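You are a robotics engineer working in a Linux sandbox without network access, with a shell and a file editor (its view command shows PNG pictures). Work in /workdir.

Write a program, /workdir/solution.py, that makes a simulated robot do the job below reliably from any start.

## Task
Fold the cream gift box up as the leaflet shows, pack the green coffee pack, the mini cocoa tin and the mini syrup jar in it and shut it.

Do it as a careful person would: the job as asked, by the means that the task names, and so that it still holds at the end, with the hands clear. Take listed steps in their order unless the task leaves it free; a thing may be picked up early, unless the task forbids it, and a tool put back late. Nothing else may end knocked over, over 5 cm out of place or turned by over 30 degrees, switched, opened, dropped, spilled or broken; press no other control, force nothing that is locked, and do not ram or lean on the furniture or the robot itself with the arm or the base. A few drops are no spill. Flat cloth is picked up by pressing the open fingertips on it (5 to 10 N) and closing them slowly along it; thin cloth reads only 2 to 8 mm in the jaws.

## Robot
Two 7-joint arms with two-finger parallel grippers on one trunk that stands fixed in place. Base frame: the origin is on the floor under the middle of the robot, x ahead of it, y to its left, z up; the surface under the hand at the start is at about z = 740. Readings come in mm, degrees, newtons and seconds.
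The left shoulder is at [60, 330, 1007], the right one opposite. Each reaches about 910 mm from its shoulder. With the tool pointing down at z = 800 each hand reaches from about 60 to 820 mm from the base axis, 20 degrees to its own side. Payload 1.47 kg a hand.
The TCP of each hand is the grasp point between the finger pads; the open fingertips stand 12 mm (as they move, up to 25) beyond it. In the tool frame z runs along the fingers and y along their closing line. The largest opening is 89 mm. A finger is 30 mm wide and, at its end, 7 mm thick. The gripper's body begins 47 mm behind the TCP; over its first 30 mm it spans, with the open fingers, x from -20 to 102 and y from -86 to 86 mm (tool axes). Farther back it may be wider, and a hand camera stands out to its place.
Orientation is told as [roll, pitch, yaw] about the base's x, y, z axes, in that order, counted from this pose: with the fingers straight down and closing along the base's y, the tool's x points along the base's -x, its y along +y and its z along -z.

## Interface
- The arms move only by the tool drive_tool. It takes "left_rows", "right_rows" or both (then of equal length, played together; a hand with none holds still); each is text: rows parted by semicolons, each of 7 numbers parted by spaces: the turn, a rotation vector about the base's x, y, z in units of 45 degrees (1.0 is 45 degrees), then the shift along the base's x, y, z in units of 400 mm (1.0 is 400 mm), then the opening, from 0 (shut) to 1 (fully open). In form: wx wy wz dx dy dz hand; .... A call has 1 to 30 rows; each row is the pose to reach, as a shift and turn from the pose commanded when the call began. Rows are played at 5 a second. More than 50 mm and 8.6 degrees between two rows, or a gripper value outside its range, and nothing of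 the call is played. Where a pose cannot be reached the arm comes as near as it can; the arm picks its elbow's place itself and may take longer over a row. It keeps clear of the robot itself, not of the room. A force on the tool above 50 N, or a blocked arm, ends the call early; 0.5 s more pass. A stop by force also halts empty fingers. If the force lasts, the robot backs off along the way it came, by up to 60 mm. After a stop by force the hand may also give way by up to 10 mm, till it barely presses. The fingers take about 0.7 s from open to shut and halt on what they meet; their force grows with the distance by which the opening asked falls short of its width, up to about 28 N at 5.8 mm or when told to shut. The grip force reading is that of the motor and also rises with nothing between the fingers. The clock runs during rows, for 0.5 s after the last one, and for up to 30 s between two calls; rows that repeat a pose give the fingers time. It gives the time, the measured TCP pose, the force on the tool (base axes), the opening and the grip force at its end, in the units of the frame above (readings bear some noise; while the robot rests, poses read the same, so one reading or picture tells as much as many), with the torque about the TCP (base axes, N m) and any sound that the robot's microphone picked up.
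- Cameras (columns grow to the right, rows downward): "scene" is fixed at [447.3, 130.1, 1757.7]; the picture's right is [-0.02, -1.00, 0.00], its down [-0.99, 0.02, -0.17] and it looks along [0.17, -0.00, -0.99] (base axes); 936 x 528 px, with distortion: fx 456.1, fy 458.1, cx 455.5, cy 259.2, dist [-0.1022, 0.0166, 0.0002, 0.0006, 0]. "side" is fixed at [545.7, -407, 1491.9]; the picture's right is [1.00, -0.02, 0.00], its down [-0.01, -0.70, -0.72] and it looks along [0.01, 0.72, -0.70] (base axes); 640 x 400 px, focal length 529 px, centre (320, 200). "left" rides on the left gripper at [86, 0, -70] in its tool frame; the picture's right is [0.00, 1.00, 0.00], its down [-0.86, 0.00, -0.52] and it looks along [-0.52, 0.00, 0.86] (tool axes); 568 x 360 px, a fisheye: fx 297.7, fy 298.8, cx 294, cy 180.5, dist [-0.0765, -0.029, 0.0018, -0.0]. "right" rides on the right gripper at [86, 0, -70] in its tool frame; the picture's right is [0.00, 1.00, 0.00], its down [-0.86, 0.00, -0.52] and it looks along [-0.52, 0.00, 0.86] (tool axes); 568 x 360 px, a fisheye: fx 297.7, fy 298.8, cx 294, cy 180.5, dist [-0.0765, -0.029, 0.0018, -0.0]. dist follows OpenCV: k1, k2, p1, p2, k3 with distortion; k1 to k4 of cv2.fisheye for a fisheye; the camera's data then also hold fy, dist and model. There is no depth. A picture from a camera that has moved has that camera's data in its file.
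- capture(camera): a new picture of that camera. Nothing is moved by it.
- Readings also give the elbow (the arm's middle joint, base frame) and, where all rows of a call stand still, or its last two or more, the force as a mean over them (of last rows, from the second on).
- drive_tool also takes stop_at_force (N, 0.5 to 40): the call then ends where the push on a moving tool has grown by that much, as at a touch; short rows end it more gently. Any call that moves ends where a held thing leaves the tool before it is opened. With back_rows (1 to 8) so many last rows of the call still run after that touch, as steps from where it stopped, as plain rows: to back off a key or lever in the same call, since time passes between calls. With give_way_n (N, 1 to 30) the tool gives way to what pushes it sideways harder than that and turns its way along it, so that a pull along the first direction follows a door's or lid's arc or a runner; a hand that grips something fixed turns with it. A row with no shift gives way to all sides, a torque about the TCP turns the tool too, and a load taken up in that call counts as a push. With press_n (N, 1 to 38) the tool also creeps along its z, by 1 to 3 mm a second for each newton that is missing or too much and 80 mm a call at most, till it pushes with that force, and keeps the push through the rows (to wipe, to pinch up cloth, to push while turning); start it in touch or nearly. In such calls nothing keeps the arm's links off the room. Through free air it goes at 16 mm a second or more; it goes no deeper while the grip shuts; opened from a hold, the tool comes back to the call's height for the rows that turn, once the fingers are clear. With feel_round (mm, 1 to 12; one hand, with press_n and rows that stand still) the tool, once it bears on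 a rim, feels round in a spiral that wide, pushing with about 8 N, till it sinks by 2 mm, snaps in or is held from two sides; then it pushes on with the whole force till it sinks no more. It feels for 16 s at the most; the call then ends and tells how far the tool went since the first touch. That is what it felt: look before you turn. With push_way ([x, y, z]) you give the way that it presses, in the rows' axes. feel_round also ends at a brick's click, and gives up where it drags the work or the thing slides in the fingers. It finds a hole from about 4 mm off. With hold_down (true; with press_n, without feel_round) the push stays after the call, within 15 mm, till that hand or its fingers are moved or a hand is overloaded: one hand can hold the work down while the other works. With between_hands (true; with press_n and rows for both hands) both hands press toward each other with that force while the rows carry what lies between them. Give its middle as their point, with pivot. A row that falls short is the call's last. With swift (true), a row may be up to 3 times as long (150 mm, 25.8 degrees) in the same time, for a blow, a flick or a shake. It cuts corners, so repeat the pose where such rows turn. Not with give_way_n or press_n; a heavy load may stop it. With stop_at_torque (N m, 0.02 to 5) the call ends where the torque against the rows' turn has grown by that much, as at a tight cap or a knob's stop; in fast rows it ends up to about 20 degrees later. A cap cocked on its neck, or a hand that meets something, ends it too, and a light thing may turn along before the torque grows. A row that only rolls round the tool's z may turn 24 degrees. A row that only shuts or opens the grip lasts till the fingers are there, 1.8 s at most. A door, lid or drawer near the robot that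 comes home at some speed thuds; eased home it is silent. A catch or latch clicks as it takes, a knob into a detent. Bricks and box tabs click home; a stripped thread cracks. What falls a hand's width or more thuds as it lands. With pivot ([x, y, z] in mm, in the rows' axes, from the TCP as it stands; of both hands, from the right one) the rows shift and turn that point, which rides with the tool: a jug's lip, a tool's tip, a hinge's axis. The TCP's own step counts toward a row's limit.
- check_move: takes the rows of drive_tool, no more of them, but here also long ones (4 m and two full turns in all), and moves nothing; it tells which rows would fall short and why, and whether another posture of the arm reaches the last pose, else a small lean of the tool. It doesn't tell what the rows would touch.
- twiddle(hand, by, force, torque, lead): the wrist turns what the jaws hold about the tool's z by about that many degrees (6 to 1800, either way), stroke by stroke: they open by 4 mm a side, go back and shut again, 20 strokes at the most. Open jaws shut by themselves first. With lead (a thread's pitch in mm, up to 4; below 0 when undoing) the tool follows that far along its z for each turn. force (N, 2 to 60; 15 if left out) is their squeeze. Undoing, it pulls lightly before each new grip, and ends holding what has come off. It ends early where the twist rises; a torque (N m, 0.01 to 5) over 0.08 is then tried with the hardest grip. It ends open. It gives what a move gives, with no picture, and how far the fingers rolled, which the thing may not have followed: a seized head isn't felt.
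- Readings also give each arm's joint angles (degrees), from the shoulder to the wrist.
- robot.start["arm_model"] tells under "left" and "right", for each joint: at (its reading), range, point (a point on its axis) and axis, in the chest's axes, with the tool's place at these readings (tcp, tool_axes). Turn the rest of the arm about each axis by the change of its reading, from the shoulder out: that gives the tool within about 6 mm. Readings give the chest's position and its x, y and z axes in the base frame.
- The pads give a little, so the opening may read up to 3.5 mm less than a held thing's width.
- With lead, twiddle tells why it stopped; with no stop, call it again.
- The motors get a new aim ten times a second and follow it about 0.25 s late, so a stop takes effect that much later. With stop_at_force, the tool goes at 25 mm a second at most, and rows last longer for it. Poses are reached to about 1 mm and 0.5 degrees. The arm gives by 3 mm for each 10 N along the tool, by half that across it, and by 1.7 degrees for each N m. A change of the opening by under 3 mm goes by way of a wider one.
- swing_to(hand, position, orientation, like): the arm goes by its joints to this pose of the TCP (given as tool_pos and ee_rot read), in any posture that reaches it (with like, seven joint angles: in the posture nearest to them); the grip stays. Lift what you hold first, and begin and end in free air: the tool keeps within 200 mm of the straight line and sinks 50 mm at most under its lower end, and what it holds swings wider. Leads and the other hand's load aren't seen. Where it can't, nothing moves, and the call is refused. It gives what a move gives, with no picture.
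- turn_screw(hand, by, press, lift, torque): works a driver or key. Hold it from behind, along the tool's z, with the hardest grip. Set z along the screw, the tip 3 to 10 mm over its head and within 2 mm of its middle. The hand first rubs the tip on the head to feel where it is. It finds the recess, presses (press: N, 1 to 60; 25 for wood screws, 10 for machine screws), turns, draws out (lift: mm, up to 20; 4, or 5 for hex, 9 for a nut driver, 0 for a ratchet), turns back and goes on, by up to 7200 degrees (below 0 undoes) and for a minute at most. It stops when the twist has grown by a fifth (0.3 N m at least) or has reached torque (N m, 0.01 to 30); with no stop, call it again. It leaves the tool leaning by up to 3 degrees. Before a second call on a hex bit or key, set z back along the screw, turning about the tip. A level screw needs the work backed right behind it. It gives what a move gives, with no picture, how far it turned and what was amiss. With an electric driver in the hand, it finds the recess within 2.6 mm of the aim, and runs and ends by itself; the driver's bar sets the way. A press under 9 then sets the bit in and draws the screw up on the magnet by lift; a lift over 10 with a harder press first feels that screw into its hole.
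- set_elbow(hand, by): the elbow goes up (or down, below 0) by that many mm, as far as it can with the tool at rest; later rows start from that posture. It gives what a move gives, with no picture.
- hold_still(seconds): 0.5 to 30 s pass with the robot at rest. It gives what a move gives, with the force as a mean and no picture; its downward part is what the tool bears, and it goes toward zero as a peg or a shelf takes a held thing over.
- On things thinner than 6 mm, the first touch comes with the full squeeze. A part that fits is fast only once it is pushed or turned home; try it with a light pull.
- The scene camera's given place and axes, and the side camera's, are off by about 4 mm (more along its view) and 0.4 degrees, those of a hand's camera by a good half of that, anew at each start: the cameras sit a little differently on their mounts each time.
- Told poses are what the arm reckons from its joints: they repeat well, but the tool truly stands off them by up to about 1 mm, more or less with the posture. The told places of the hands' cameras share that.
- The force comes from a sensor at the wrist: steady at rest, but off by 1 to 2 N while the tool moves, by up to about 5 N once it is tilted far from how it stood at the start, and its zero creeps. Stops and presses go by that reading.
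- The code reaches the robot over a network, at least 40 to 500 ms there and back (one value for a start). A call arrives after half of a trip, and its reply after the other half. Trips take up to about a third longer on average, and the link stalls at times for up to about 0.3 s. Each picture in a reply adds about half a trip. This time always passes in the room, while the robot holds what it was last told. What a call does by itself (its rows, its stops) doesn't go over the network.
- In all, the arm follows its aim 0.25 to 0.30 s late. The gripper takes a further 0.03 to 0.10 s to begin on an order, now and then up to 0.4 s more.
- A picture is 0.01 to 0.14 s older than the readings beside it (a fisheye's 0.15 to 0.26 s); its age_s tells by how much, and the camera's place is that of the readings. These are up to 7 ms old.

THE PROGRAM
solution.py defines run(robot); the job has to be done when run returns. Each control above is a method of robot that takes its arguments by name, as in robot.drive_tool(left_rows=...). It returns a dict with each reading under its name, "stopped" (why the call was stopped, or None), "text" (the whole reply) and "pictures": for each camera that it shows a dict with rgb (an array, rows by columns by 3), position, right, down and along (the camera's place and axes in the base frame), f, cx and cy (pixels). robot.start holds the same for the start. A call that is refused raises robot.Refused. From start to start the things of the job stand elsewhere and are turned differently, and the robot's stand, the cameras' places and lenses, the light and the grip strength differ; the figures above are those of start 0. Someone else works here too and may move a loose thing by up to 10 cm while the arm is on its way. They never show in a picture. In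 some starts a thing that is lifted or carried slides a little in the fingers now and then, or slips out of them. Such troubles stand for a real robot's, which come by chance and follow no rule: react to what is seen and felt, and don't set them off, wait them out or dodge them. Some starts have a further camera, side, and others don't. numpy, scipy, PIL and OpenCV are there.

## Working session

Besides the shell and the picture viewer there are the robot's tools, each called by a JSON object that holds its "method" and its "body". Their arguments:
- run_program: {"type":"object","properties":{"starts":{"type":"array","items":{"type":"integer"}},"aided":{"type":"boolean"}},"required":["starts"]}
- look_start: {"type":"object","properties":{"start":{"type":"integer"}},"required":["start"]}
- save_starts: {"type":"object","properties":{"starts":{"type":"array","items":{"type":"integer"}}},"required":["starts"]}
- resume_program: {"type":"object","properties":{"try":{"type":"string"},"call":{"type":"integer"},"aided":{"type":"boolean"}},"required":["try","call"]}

Start 0 reads:
t: 0.0
left_tool_pos: [300.9, 351.0, 1070.3]
left_ee_rot: [0.0, 0.0, -0.1]
left_force: [0.0, 0.0, 0.0]
left_torque: [0.0, 0.0, 0.0]
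left_finger_gap: 88.7
left_finger_force: 0.1
left_joint angles: [-66.9, -62.7, 32.0, 135.4, 28.8, 101.7, 135.3]
left_elbow: [-8.9, 97.9, 1181.2]
right_tool_pos: [461.3, 34.0, 1031.3]
right_ee_rot: [0.0, 0.0, 0.0]
right_force: [0.0, 0.0, 0.0]
right_torque: [0.0, 0.0, 0.0]
right_finger_gap: 88.7
right_finger_force: 0.0
right_joint angles: [36.2, 12.6, 6.9, 90.8, -1.5, 76.7, -136.8]
right_elbow: [148.9, -256.8, 1281.8]
chest position: [-0.0, 0.1, 1007.0]
chest axes: [[1.0, 0.0, 0.0], [0.0, 1.0, 0.0], [0.0, 0.0, 1.0]]
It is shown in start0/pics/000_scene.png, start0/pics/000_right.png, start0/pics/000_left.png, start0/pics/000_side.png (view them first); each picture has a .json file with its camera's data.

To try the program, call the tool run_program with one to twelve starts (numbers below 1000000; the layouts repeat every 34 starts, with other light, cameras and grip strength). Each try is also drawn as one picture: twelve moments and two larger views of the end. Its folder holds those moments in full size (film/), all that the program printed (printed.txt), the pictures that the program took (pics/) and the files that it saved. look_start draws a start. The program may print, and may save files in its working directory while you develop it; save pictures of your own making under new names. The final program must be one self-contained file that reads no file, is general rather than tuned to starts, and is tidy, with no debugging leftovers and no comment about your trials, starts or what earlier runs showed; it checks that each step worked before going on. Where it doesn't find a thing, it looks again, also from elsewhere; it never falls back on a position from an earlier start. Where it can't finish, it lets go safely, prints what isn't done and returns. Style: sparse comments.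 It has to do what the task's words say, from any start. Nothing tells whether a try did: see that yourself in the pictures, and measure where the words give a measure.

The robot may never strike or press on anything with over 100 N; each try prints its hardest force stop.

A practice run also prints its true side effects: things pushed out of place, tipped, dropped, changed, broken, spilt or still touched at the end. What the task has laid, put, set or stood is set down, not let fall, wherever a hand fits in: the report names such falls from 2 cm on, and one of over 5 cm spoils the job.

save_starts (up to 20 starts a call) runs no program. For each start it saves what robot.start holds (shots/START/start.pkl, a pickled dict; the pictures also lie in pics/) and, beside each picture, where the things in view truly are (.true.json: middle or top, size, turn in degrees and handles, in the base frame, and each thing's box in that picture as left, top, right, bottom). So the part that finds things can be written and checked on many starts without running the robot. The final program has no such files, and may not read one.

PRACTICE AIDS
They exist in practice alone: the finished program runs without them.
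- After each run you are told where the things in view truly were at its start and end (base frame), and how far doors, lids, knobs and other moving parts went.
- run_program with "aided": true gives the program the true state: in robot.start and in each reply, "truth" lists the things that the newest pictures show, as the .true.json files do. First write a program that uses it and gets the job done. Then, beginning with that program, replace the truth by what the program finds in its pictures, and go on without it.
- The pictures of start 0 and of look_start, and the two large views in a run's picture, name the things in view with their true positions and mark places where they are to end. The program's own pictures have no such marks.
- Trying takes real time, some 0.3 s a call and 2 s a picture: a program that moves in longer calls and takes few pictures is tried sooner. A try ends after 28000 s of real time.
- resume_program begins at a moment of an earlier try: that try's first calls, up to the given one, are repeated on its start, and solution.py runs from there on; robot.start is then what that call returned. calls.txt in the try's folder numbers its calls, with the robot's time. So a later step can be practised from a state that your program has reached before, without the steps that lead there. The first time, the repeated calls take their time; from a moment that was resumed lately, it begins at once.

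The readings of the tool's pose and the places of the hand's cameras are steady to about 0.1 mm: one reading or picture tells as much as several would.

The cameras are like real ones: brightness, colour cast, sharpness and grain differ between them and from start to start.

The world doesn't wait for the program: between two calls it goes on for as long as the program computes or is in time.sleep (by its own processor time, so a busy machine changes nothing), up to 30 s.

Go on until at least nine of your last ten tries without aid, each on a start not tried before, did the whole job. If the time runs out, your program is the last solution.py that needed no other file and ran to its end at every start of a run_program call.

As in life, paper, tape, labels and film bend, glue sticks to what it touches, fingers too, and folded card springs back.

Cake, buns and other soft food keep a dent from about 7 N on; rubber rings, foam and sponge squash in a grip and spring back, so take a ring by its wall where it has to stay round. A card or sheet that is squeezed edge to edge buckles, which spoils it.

```bash
cd /workdir; ls -laR . | head -50; nproc; free -g; python3 -c "import sys, cv2, scipy, numpy; print(sys.version, cv2.__version__, scipy.__version__, numpy.__version__)"; for f in start0/pics/*.json; do echo $f; cat $f; echo; done
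```

```text
.:
total 16
drwxr-xr-x  4 agent agent 4096 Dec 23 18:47 .
drwxr-xr-x 22 root  root  4096 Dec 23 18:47 ..
drwxr-xr-x  2 agent agent 4096 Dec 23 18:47 pics
drwxr-xr-x  3 agent agent 4096 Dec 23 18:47 start0

./pics:
total 8
drwxr-xr-x 2 agent agent 4096 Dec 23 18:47 .
drwxr-xr-x 4 agent agent 4096 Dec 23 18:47 ..

./start0:
total 12
drwxr-xr-x 3 agent agent 4096 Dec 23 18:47 .
drwxr-xr-x 4 agent agent 4096 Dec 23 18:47 ..
drwxr-xr-x 2 agent agent 4096 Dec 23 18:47 pics

./start0/pics:
total 1644
drwxr-xr-x 2 agent agent   4096 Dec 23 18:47 .
drwxr-xr-x 3 agent agent   4096 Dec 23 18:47 ..
-rw-r--r-- 1 agent agent    263 Jan  1  1970 000_left.json
-rw-r--r-- 1 agent agent 331538 Jan  1  1970 000_left.png
-rw-r--r-- 1 agent agent    266 Jan  1  1970 000_right.json
-rw-r--r-- 1 agent agent 274906 Jan  1  1970 000_right.png
-rw-r--r-- 1 agent agent    275 Jan  1  1970 000_scene.json
-rw-r--r-- 1 agent agent 645058 Jan  1  1970 000_scene.png
-rw-r--r-- 1 agent agent    197 Jan  1  1970 000_side.json
-rw-r--r-- 1 agent agent 400673 Jan  1  1970 000_side.png
2
               total        used        free      shared  buff/cache   available
Mem:               3           0           3           0           0           3
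Swap:              0           0           0
3.13.15 (main, Aug  5 2026, 12:25:43) [GCC 15.3.0] 4.12.0 1.16.1 2.3.5
start0/pics/000_left.json
{"position": [216.1, 351.0, 1139.8], "right": [0.0028, 1.0, 0.0], "down": [0.8554, -0.0024, 0.518], "along": [0.518, -0.0014, -0.8554], "f": 297.7, "cx": 294.0, "cy": 180.5, "fy": 298.8, "dist": [-0.0765, -0.029, 0.0018, -0.0], "model": "fisheye", "age_s": 0.198}
start0/pics/000_right.json
{"position": [376.7, 34.2, 1101.7], "right": [0.0005, 1.0, 0.0005], "down": [0.8557, -0.0007, 0.5174], "along": [0.5174, 0.0001, -0.8557], "f": 297.7, "cx": 294.0, "cy": 180.5, "fy": 298.8, "dist": [-0.0765, -0.029, 0.0018, -0.0], "model": "fisheye", "age_s": 0.242}
start0/pics/000_scene.json
{"position": [447.3, 130.1, 1757.7], "right": [-0.0169, -0.9999, 0.0], "down": [-0.9857, 0.0167, -0.1679], "along": [0.1679, -0.0028, -0.9858], "f": 456.1, "cx": 455.5, "cy": 259.2, "fy": 458.1, "dist": [-0.1022, 0.0166, 0.0002, 0.0006, 0], "model": "radial", "age_s": 0.096}
start0/pics/000_side.json
{"position": [545.7, -407.0, 1491.9], "right": [0.9999, -0.0155, 0.0], "down": [-0.0109, -0.6984, -0.7157], "along": [0.0111, 0.7156, -0.6984], "f": 528.6, "cx": 320.0, "cy": 200.0, "age_s": 0.077}
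```

View /workdir/start0/pics/000_scene.png

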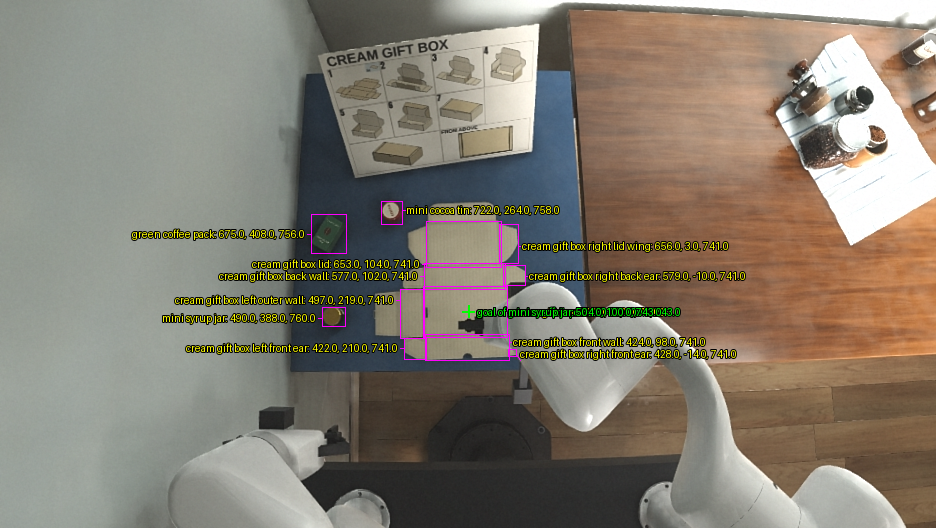

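View /workdir/start0/pics/000_right.png

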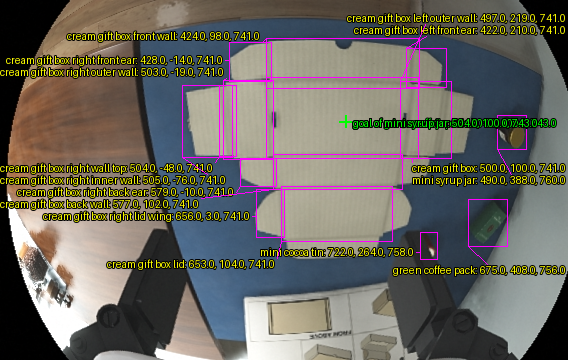

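View /workdir/start0/pics/000_left.png

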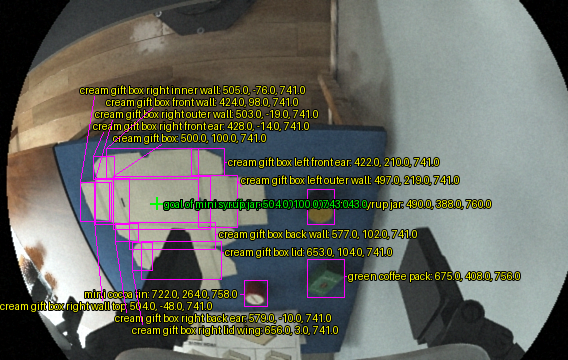

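View /workdir/start0/pics/000_side.png

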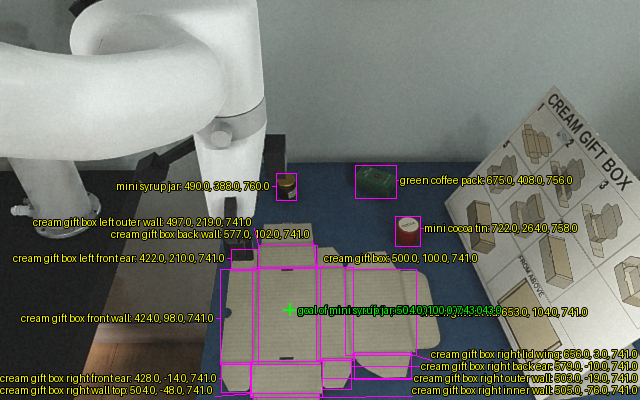

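{"method": "save_starts", "body": {"starts": [0,1,2,3,4,5,6,7,8,9,10,11,12,13,14,15,16,17,18,19]}}

```text
shots/0: start.pkl, pics/000_scene.true.json, pics/000_right.true.json, pics/000_left.true.json, pics/000_side.true.json
shots/1: start.pkl, pics/000_scene.true.json, pics/000_right.true.json, pics/000_left.true.json, pics/000_side.true.json
shots/2: start.pkl, pics/000_scene.true.json, pics/000_right.true.json, pics/000_left.true.json, pics/000_side.true.json
shots/3: start.pkl, pics/000_scene.true.json, pics/000_right.true.json, pics/000_left.true.json, pics/000_side.true.json
shots/4: start.pkl, pics/000_scene.true.json, pics/000_right.true.json, pics/000_left.true.json, pics/000_side.true.json
shots/5: start.pkl, pics/000_scene.true.json, pics/000_right.true.json, pics/000_left.true.json, pics/000_side.true.json
shots/6: start.pkl, pics/000_scene.true.json, pics/000_right.true.json, pics/000_left.true.json, pics/000_side.true.json
shots/7: start.pkl, pics/000_scene.true.json, pics/000_right.true.json, pics/000_left.true.json, pics/000_side.true.json
shots/8: start.pkl, pics/000_scene.true.json, pics/000_right.true.json, pics/000_left.true.json, pics/000_side.true.json
shots/9: start.pkl, pics/000_scene.true.json, pics/000_right.true.json, pics/000_left.true.json, pics/000_side.true.json
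shots/10: start.pkl, pics/000_scene.true.json, pics/000_right.true.json, pics/000_left.true.json, pics/000_side.true.json
shots/11: start.pkl, pics/000_scene.true.json, pics/000_right.true.json, pics/000_left.true.json, pics/000_side.true.json
shots/12: start.pkl, pics/000_scene.true.json, pics/000_right.true.json, pics/000_left.true.json, pics/000_side.true.json
shots/13: start.pkl, pics/000_scene.true.json, pics/000_right.true.json, pics/000_left.true.json, pics/000_side.true.json
shots/14: start.pkl, pics/000_scene.true.json, pics/000_right.true.json, pics/000_left.true.json, pics/000_side.true.json
shots/15: start.pkl, pics/000_scene.true.json, pics/000_right.true.json, pics/000_left.true.json, pics/000_side.true.json
shots/16: start.pkl, pics/000_scene.true.json, pics/000_right.true.json, pics/000_left.true.json, pics/000_side.true.json
shots/17: start.pkl, pics/000_scene.true.json, pics/000_right.true.json, pics/000_left.true.json, pics/000_side.true.json
shots/18: start.pkl, pics/000_scene.true.json, pics/000_right.true.json, pics/000_left.true.json, pics/000_side.true.json
shots/19: start.pkl, pics/000_scene.true.json, pics/000_right.true.json, pics/000_left.true.json, pics/000_side.true.json
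```

{"method": "save_starts", "body": {"starts": [20,21,22,23,24,25,26,27,28,29,30,31,32,33]}}

```text
shots/20: start.pkl, pics/000_scene.true.json, pics/000_right.true.json, pics/000_left.true.json, pics/000_side.true.json
shots/21: start.pkl, pics/000_scene.true.json, pics/000_right.true.json, pics/000_left.true.json, pics/000_side.true.json
shots/22: start.pkl, pics/000_scene.true.json, pics/000_right.true.json, pics/000_left.true.json, pics/000_side.true.json
shots/23: start.pkl, pics/000_scene.true.json, pics/000_right.true.json, pics/000_left.true.json, pics/000_side.true.json
shots/24: start.pkl, pics/000_scene.true.json, pics/000_right.true.json, pics/000_left.true.json, pics/000_side.true.json
shots/25: start.pkl, pics/000_scene.true.json, pics/000_right.true.json, pics/000_left.true.json, pics/000_side.true.json
shots/26: start.pkl, pics/000_scene.true.json, pics/000_right.true.json, pics/000_left.true.json, pics/000_side.true.json
shots/27: start.pkl, pics/000_scene.true.json, pics/000_right.true.json, pics/000_left.true.json, pics/000_side.true.json
shots/28: start.pkl, pics/000_scene.true.json, pics/000_right.true.json, pics/000_left.true.json, pics/000_side.true.json
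shots/29: start.pkl, pics/000_scene.true.json, pics/000_right.true.json, pics/000_left.true.json, pics/000_side.true.json
shots/30: start.pkl, pics/000_scene.true.json, pics/000_right.true.json, pics/000_left.true.json, pics/000_side.true.json
shots/31: start.pkl, pics/000_scene.true.json, pics/000_right.true.json, pics/000_left.true.json, pics/000_side.true.json
shots/32: start.pkl, pics/000_scene.true.json, pics/000_right.true.json, pics/000_left.true.json, pics/000_side.true.json
shots/33: start.pkl, pics/000_scene.true.json, pics/000_right.true.json, pics/000_left.true.json, pics/000_side.true.json
```

```bash
cd /workdir; ls shots/0 shots/0/pics; cat shots/0/pics/000_scene.true.json; echo; cat shots/0/pics/000_right.true.json; python3 -c "
import pickle
s=pickle.load(open('shots/0/start.pkl','rb'))
for k,v in s.items():
    if k=='pictures':
        for c,p in v.items(): print(c,{a:(b.shape if a=='rgb' else b) for a,b in p.items()})
    else: print(k,':',v)
"
```

```text
shots/0:
pics
start.pkl

shots/0/pics:
000_left.json
000_left.png
000_left.true.json
000_right.json
000_right.png
000_right.true.json
000_scene.json
000_scene.png
000_scene.true.json
000_side.json
000_side.png
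000_side.true.json
{"time_s": 0.0, "things": [{"name": "cream gift box", "centre": [500.0, 100.0, 741.0], "size": [186.0, 103.0, 3.0], "yaw": -89.0, "tilt": 0, "foot_top_z": [740.0, 743.0], "box": [423, 286, 507, 337]}, {"name": "green coffee pack", "centre": [675.0, 408.0, 756.0], "size": [42.0, 75.0, 32.0], "yaw": -120.0, "tilt": 0, "foot_top_z": [740.0, 772.0], "box": [311, 214, 346, 253]}, {"name": "cream gift box inside", "top": [504.0, 100.0, 743.0], "size": [142.0, 76.0], "yaw": -89.0}, {"name": "mini cocoa tin", "centre": [722.0, 264.0, 758.0], "size": [44.0, 44.0, 37.0], "yaw": 23.0, "tilt": 0, "foot_top_z": [740.0, 777.0], "box": [381, 201, 402, 224]}, {"name": "mini syrup jar", "centre": [490.0, 388.0, 760.0], "size": [40.0, 40.0, 40.0], "yaw": 74.0, "tilt": 0, "foot_top_z": [740.0, 780.0], "box": [322, 307, 345, 326]}, {"name": "cream gift box right front ear", "centre": [428.0, -14.0, 741.0], "handles": [[432.0, -31.0, 741.0]], "moves": "turns", "axis": [-1.0, -0.03, 0.0], "pivot": [425.0, 8.0, 741.0], "now": -0.0, "shut_open": [90.0, 0.0], "box": [508, 349, 516, 356]}, {"name": "cream gift box right outer wall", "centre": [503.0, -19.0, 741.0], "moves": "turns", "axis": [-1.0, -0.03, 0.0], "pivot": [503.0, 7.0, 741.0], "now": -0.0, "shut_open": [90.0, 0.0]}, {"name": "cream gift box front wall", "centre": [424.0, 98.0, 741.0], "moves": "turns", "axis": [-0.03, 1.0, 0.0], "pivot": [449.0, 98.0, 741.0], "now": 0.0, "shut_open": [90.0, 0.0], "box": [425, 334, 509, 360]}, {"name": "cream gift box right wall top", "centre": [504.0, -48.0, 741.0], "moves": "turns", "axis": [-1.0, -0.03, 0.0], "pivot": [504.0, -44.0, 741.0], "now": -0.0, "shut_open": [90.0, 0.0]}, {"name": "cream gift box right inner wall", "centre": [505.0, -76.0, 741.0], "handles": [[505.0, -93.0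, 741.0]], "moves": "turns", "axis": [-1.0, -0.03, 0.0], "pivot": [504.0, -51.0, 741.0], "now": 0.0, "shut_open": [90.0, 0.0]}, {"name": "cream gift box right back ear", "centre": [579.0, -10.0, 741.0], "handles": [[575.0, -28.0, 741.0]], "moves": "turns", "axis": [-1.0, -0.03, 0.0], "pivot": [580.0, 12.0, 741.0], "now": 0.0, "shut_open": [90.0, 0.0], "box": [503, 265, 525, 285]}, {"name": "cream gift box back wall", "centre": [577.0, 102.0, 741.0], "moves": "turns", "axis": [0.03, -1.0, 0.0], "pivot": [552.0, 101.0, 741.0], "now": -0.0, "shut_open": [90.0, 0.0], "box": [424, 263, 505, 289]}, {"name": "cream gift box left front ear", "centre": [422.0, 210.0, 741.0], "handles": [[425.0, 227.0, 741.0]], "moves": "turns", "axis": [1.0, 0.03, 0.0], "pivot": [420.0, 188.0, 741.0], "now": -0.0, "shut_open": [90.0, 0.0], "box": [404, 338, 426, 359]}, {"name": "cream gift box left outer wall", "centre": [497.0, 219.0, 741.0], "moves": "turns", "axis": [1.0, 0.03, 0.0], "pivot": [498.0, 193.0, 741.0], "now": -0.0, "shut_open": [90.0, 0.0], "box": [400, 289, 424, 338]}, {"name": "cream gift box right lid wing", "centre": [656.0, 3.0, 741.0], "handles": [[667.0, -12.0, 741.0]], "moves": "turns", "axis": [-1.0, -0.03, 0.0], "pivot": [653.0, 22.0, 741.0], "now": 0.0, "shut_open": [90.0, 0.0], "box": [499, 224, 518, 263]}, {"name": "cream gift box lid", "centre": [653.0, 104.0, 741.0], "moves": "turns", "axis": [0.03, -1.0, 0.0], "pivot": [603.0, 102.0, 741.0], "now": -0.0, "shut_open": [90.0, 0.0], "box": [426, 221, 501, 267]}]}
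{"time_s": 0.0, "things": [{"name": "cream gift box", "centre": [500.0, 100.0, 741.0], "size": [186.0, 103.0, 3.0], "yaw": -89.0, "tilt": 0, "foot_top_z": [740.0, 743.0], "box": [266, 77, 418, 158]}, {"name": "green coffee pack", "centre": [675.0, 408.0, 756.0], "size": [42.0, 75.0, 32.0], "yaw": -120.0, "tilt": 0, "foot_top_z": [740.0, 772.0], "box": [468, 199, 507, 246]}, {"name": "cream gift box inside", "top": [504.0, 100.0, 743.0], "size": [142.0, 76.0], "yaw": -89.0}, {"name": "mini cocoa tin", "centre": [722.0, 264.0, 758.0], "size": [44.0, 44.0, 37.0], "yaw": 23.0, "tilt": 0, "foot_top_z": [740.0, 777.0], "box": [420, 232, 437, 259]}, {"name": "mini syrup jar", "centre": [490.0, 388.0, 760.0], "size": [40.0, 40.0, 40.0], "yaw": 74.0, "tilt": 0, "foot_top_z": [740.0, 780.0], "box": [497, 115, 526, 149]}, {"name": "cream gift box right front ear", "centre": [428.0, -14.0, 741.0], "handles": [[432.0, -31.0, 741.0]], "moves": "turns", "axis": [-1.0, -0.03, 0.0], "pivot": [425.0, 8.0, 741.0], "now": -0.0, "shut_open": [90.0, 0.0], "box": [229, 42, 271, 81]}, {"name": "cream gift box right outer wall", "centre": [503.0, -19.0, 741.0], "moves": "turns", "axis": [-1.0, -0.03, 0.0], "pivot": [503.0, 7.0, 741.0], "now": -0.0, "shut_open": [90.0, 0.0], "box": [223, 80, 273, 159]}, {"name": "cream gift box front wall", "centre": [424.0, 98.0, 741.0], "moves": "turns", "axis": [-0.03, 1.0, 0.0], "pivot": [449.0, 98.0, 741.0], "now": 0.0, "shut_open": [90.0, 0.0], "box": [266, 38, 419, 88]}, {"name": "cream gift box right wall top", "centre": [504.0, -48.0, 741.0], "moves": "turns", "axis": [-1.0, -0.03, 0.0], "pivot": [504.0, -44.0, 741.0], "now": -0.0, "shut_open": [90.0, 0.0], "box": [219, 85, 236, 156]}, {"name": "cream gift box right inner wall", "centre": [505.0, -76.0,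 741.0], "handles": [[505.0, -93.0, 741.0]], "moves": "turns", "axis": [-1.0, -0.03, 0.0], "pivot": [504.0, -51.0, 741.0], "now": 0.0, "shut_open": [90.0, 0.0], "box": [182, 85, 232, 157]}, {"name": "cream gift box right back ear", "centre": [579.0, -10.0, 741.0], "handles": [[575.0, -28.0, 741.0]], "moves": "turns", "axis": [-1.0, -0.03, 0.0], "pivot": [580.0, 12.0, 741.0], "now": 0.0, "shut_open": [90.0, 0.0], "box": [240, 158, 276, 186]}, {"name": "cream gift box back wall", "centre": [577.0, 102.0, 741.0], "moves": "turns", "axis": [0.03, -1.0, 0.0], "pivot": [552.0, 101.0, 741.0], "now": -0.0, "shut_open": [90.0, 0.0], "box": [273, 154, 402, 189]}, {"name": "cream gift box left front ear", "centre": [422.0, 210.0, 741.0], "handles": [[425.0, 227.0, 741.0]], "moves": "turns", "axis": [1.0, 0.03, 0.0], "pivot": [420.0, 188.0, 741.0], "now": -0.0, "shut_open": [90.0, 0.0], "box": [406, 48, 446, 87]}, {"name": "cream gift box left outer wall", "centre": [497.0, 219.0, 741.0], "moves": "turns", "axis": [1.0, 0.03, 0.0], "pivot": [498.0, 193.0, 741.0], "now": -0.0, "shut_open": [90.0, 0.0], "box": [400, 81, 451, 158]}, {"name": "cream gift box right lid wing", "centre": [656.0, 3.0, 741.0], "handles": [[667.0, -12.0, 741.0]], "moves": "turns", "axis": [-1.0, -0.03, 0.0], "pivot": [653.0, 22.0, 741.0], "now": 0.0, "shut_open": [90.0, 0.0], "box": [256, 189, 284, 237]}, {"name": "cream gift box lid", "centre": [653.0, 104.0, 741.0], "moves": "turns", "axis": [0.03, -1.0, 0.0], "pivot": [603.0, 102.0, 741.0], "now": -0.0, "shut_open": [90.0, 0.0], "box": [281, 186, 392, 241]}]}stopped : None
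text : t: 0.0
left_tool_pos: [300.9, 351.0, 1070.3]
left_ee_rot: [0.0, 0.0, -0.1]
left_force: [0.0, 0.0, 0.0]
left_torque: [0.0, 0.0, 0.0]
left_finger_gap: 88.7
left_finger_force: 0.1
left_joint angles: [-66.9, -62.7, 32.0, 135.4, 28.8, 101.7, 135.3]
left_elbow: [-8.9, 97.9, 1181.2]
right_tool_pos: [461.3, 34.0, 1031.3]
right_ee_rot: [0.0, 0.0, 0.0]
right_force: [0.0, 0.0, 0.0]
right_torque: [0.0, 0.0, 0.0]
right_finger_gap: 88.7
right_finger_force: 0.0
right_joint angles: [36.2, 12.6, 6.9, 90.8, -1.5, 76.7, -136.8]
right_elbow: [148.9, -256.8, 1281.8]
chest position: [-0.0, 0.1, 1007.0]
chest axes: [[1.0, 0.0, 0.0], [0.0, 1.0, 0.0], [0.0, 0.0, 1.0]]
t : 0.0
left_tool_pos : [300.9, 351.0, 1070.3]
left_ee_rot : [0.0, 0.0, -0.1]
left_force : [0.0, 0.0, 0.0]
left_torque : [0.0, 0.0, 0.0]
left_finger_gap : 88.7
left_finger_force : 0.1
left_joint angles : [-66.9, -62.7, 32.0, 135.4, 28.8, 101.7, 135.3]
left_elbow : [-8.9, 97.9, 1181.2]
right_tool_pos : [461.3, 34.0, 1031.3]
right_ee_rot : [0.0, 0.0, 0.0]
right_force : [0.0, 0.0, 0.0]
right_torque : [0.0, 0.0, 0.0]
right_finger_gap : 88.7
right_finger_force : 0.0
right_joint angles : [36.2, 12.6, 6.9, 90.8, -1.5, 76.7, -136.8]
right_elbow : [148.9, -256.8, 1281.8]
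chest position : [-0.0, 0.1, 1007.0]
chest axes : [[1.0, 0.0, 0.0], [0.0, 1.0, 0.0], [0.0, 0.0, 1.0]]
scene {'position': array([ 447.3,  130.1, 1757.7]), 'right': array([-0.0169, -0.9999,  0.    ]), 'down': array([-0.9857,  0.0167, -0.1679]), 'along': array([ 0.1679, -0.0028, -0.9858]), 'f': 456.1, 'cx': 455.5, 'cy': 259.2, 'fy': 458.1, 'dist': array([-0.1022,  0.0166,  0.0002,  0.0006,  0.    ]), 'model': 'radial', 'age_s': 0.096, 'rgb': (528, 936, 3)}
right {'position': array([ 376.7,   34.2, 1101.7]), 'right': array([5.e-04, 1.e+00, 5.e-04]), 'down': array([ 8.557e-01, -7.000e-04,  5.174e-01]), 'along': array([ 5.174e-01,  1.000e-04, -8.557e-01]), 'f': 297.7, 'cx': 294.0, 'cy': 180.5, 'fy': 298.8, 'dist': array([-0.0765, -0.029 ,  0.0018, -0.    ]), 'model': 'fisheye', 'age_s': 0.242, 'rgb': (360, 568, 3)}
left {'position': array([ 216.1,  351. , 1139.8]), 'right': array([0.0028, 1.    , 0.    ]), 'down': array([ 0.8554, -0.0024,  0.518 ]), 'along': array([ 0.518 , -0.0014, -0.8554]), 'f': 297.7, 'cx': 294.0, 'cy': 180.5, 'fy': 298.8, 'dist': array([-0.0765, -0.029 ,  0.0018, -0.    ]), 'model': 'fisheye', 'age_s': 0.198, 'rgb': (360, 568, 3)}
side {'position': array([ 545.7, -407. , 1491.9]), 'right': array([ 0.9999, -0.0155,  0.    ]), 'down': array([-0.0109, -0.6984, -0.7157]), 'along': array([ 0.0111,  0.7156, -0.6984]), 'f': 528.6, 'cx': 320.0, 'cy': 200.0, 'age_s': 0.077, 'rgb': (400, 640, 3)}
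arm_model : {'left': {'at': [-66.89, -62.67, 31.98, 135.38, 28.77, 101.67, 135.32], 'range': [[-175.0, 175.0], [-116.0, 118.0], [-175.0, 175.0], [-3.0, 181.0], [-175.0, 175.0], [-95.0, 178.0], [-175.0, 175.0]], 'point': [[60.0, 330.0, 0.0], [60.0, 330.0, 0.0], [-42.2, 90.6, 134.5], [-8.6, 98.5, 174.1], [246.7, 297.7, 310.0], [246.7, 297.7, 310.0], [301.0, 350.9, 213.0]], 'axis': [[0.0, 0.0, -1.0], [-0.9198, 0.3925, 0.0], [0.3487, 0.8171, -0.4592], [-0.6847, 0.5566, 0.4705], [-0.6977, -0.6872, -0.2025], [-0.7016, 0.7126, -0.001], [-0.0009, 0.0006, 1.0]], 'slides': [False, False, False, False, False, False, False], 'tcp': [301.1, 350.8, 63.2], 'tool_axes': [[-1.0, 0.0021, -0.0009], [0.0021, 1.0, -0.0006], [0.0009, -0.0006, -1.0]]}, 'right': {'at': [36.18, 12.6, 6.88, 90.8, -1.54, 76.71, -136.75], 'range': [[-175.0, 175.0], [-116.0, 118.0], [-175.0, 175.0], [-3.0, 181.0], [-175.0, 175.0], [-95.0, 178.0], [-175.0, 175.0]], 'point': [[60.0, -330.0, 0.0], [60.0, -330.0, 0.0], [111.6, -292.3, 285.9], [148.9, -257.2, 274.6], [406.1, -18.1, 271.1], [406.1, -18.1, 271.1], [461.5, 34.0, 174.1]], 'axis': [[0.0, 0.0, 1.0], [-0.5903, 0.8072, 0.0], [0.1761, 0.1288, 0.9759], [-0.6804, 0.7323, 0.0261], [0.7088, 0.6668, -0.2302], [-0.6852, 0.7284, -0.0001], [-0.0001, -0.0003, -1.0]], 'slides': [False, False, False, False, False, False, False], 'tcp': [461.4, 33.9, 24.3], 'tool_axes': [[-1.0, -0.0001, 0.0001], [-0.0001, 1.0, -0.0003], [-0.0001, -0.0003, -1.0]]}}
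```

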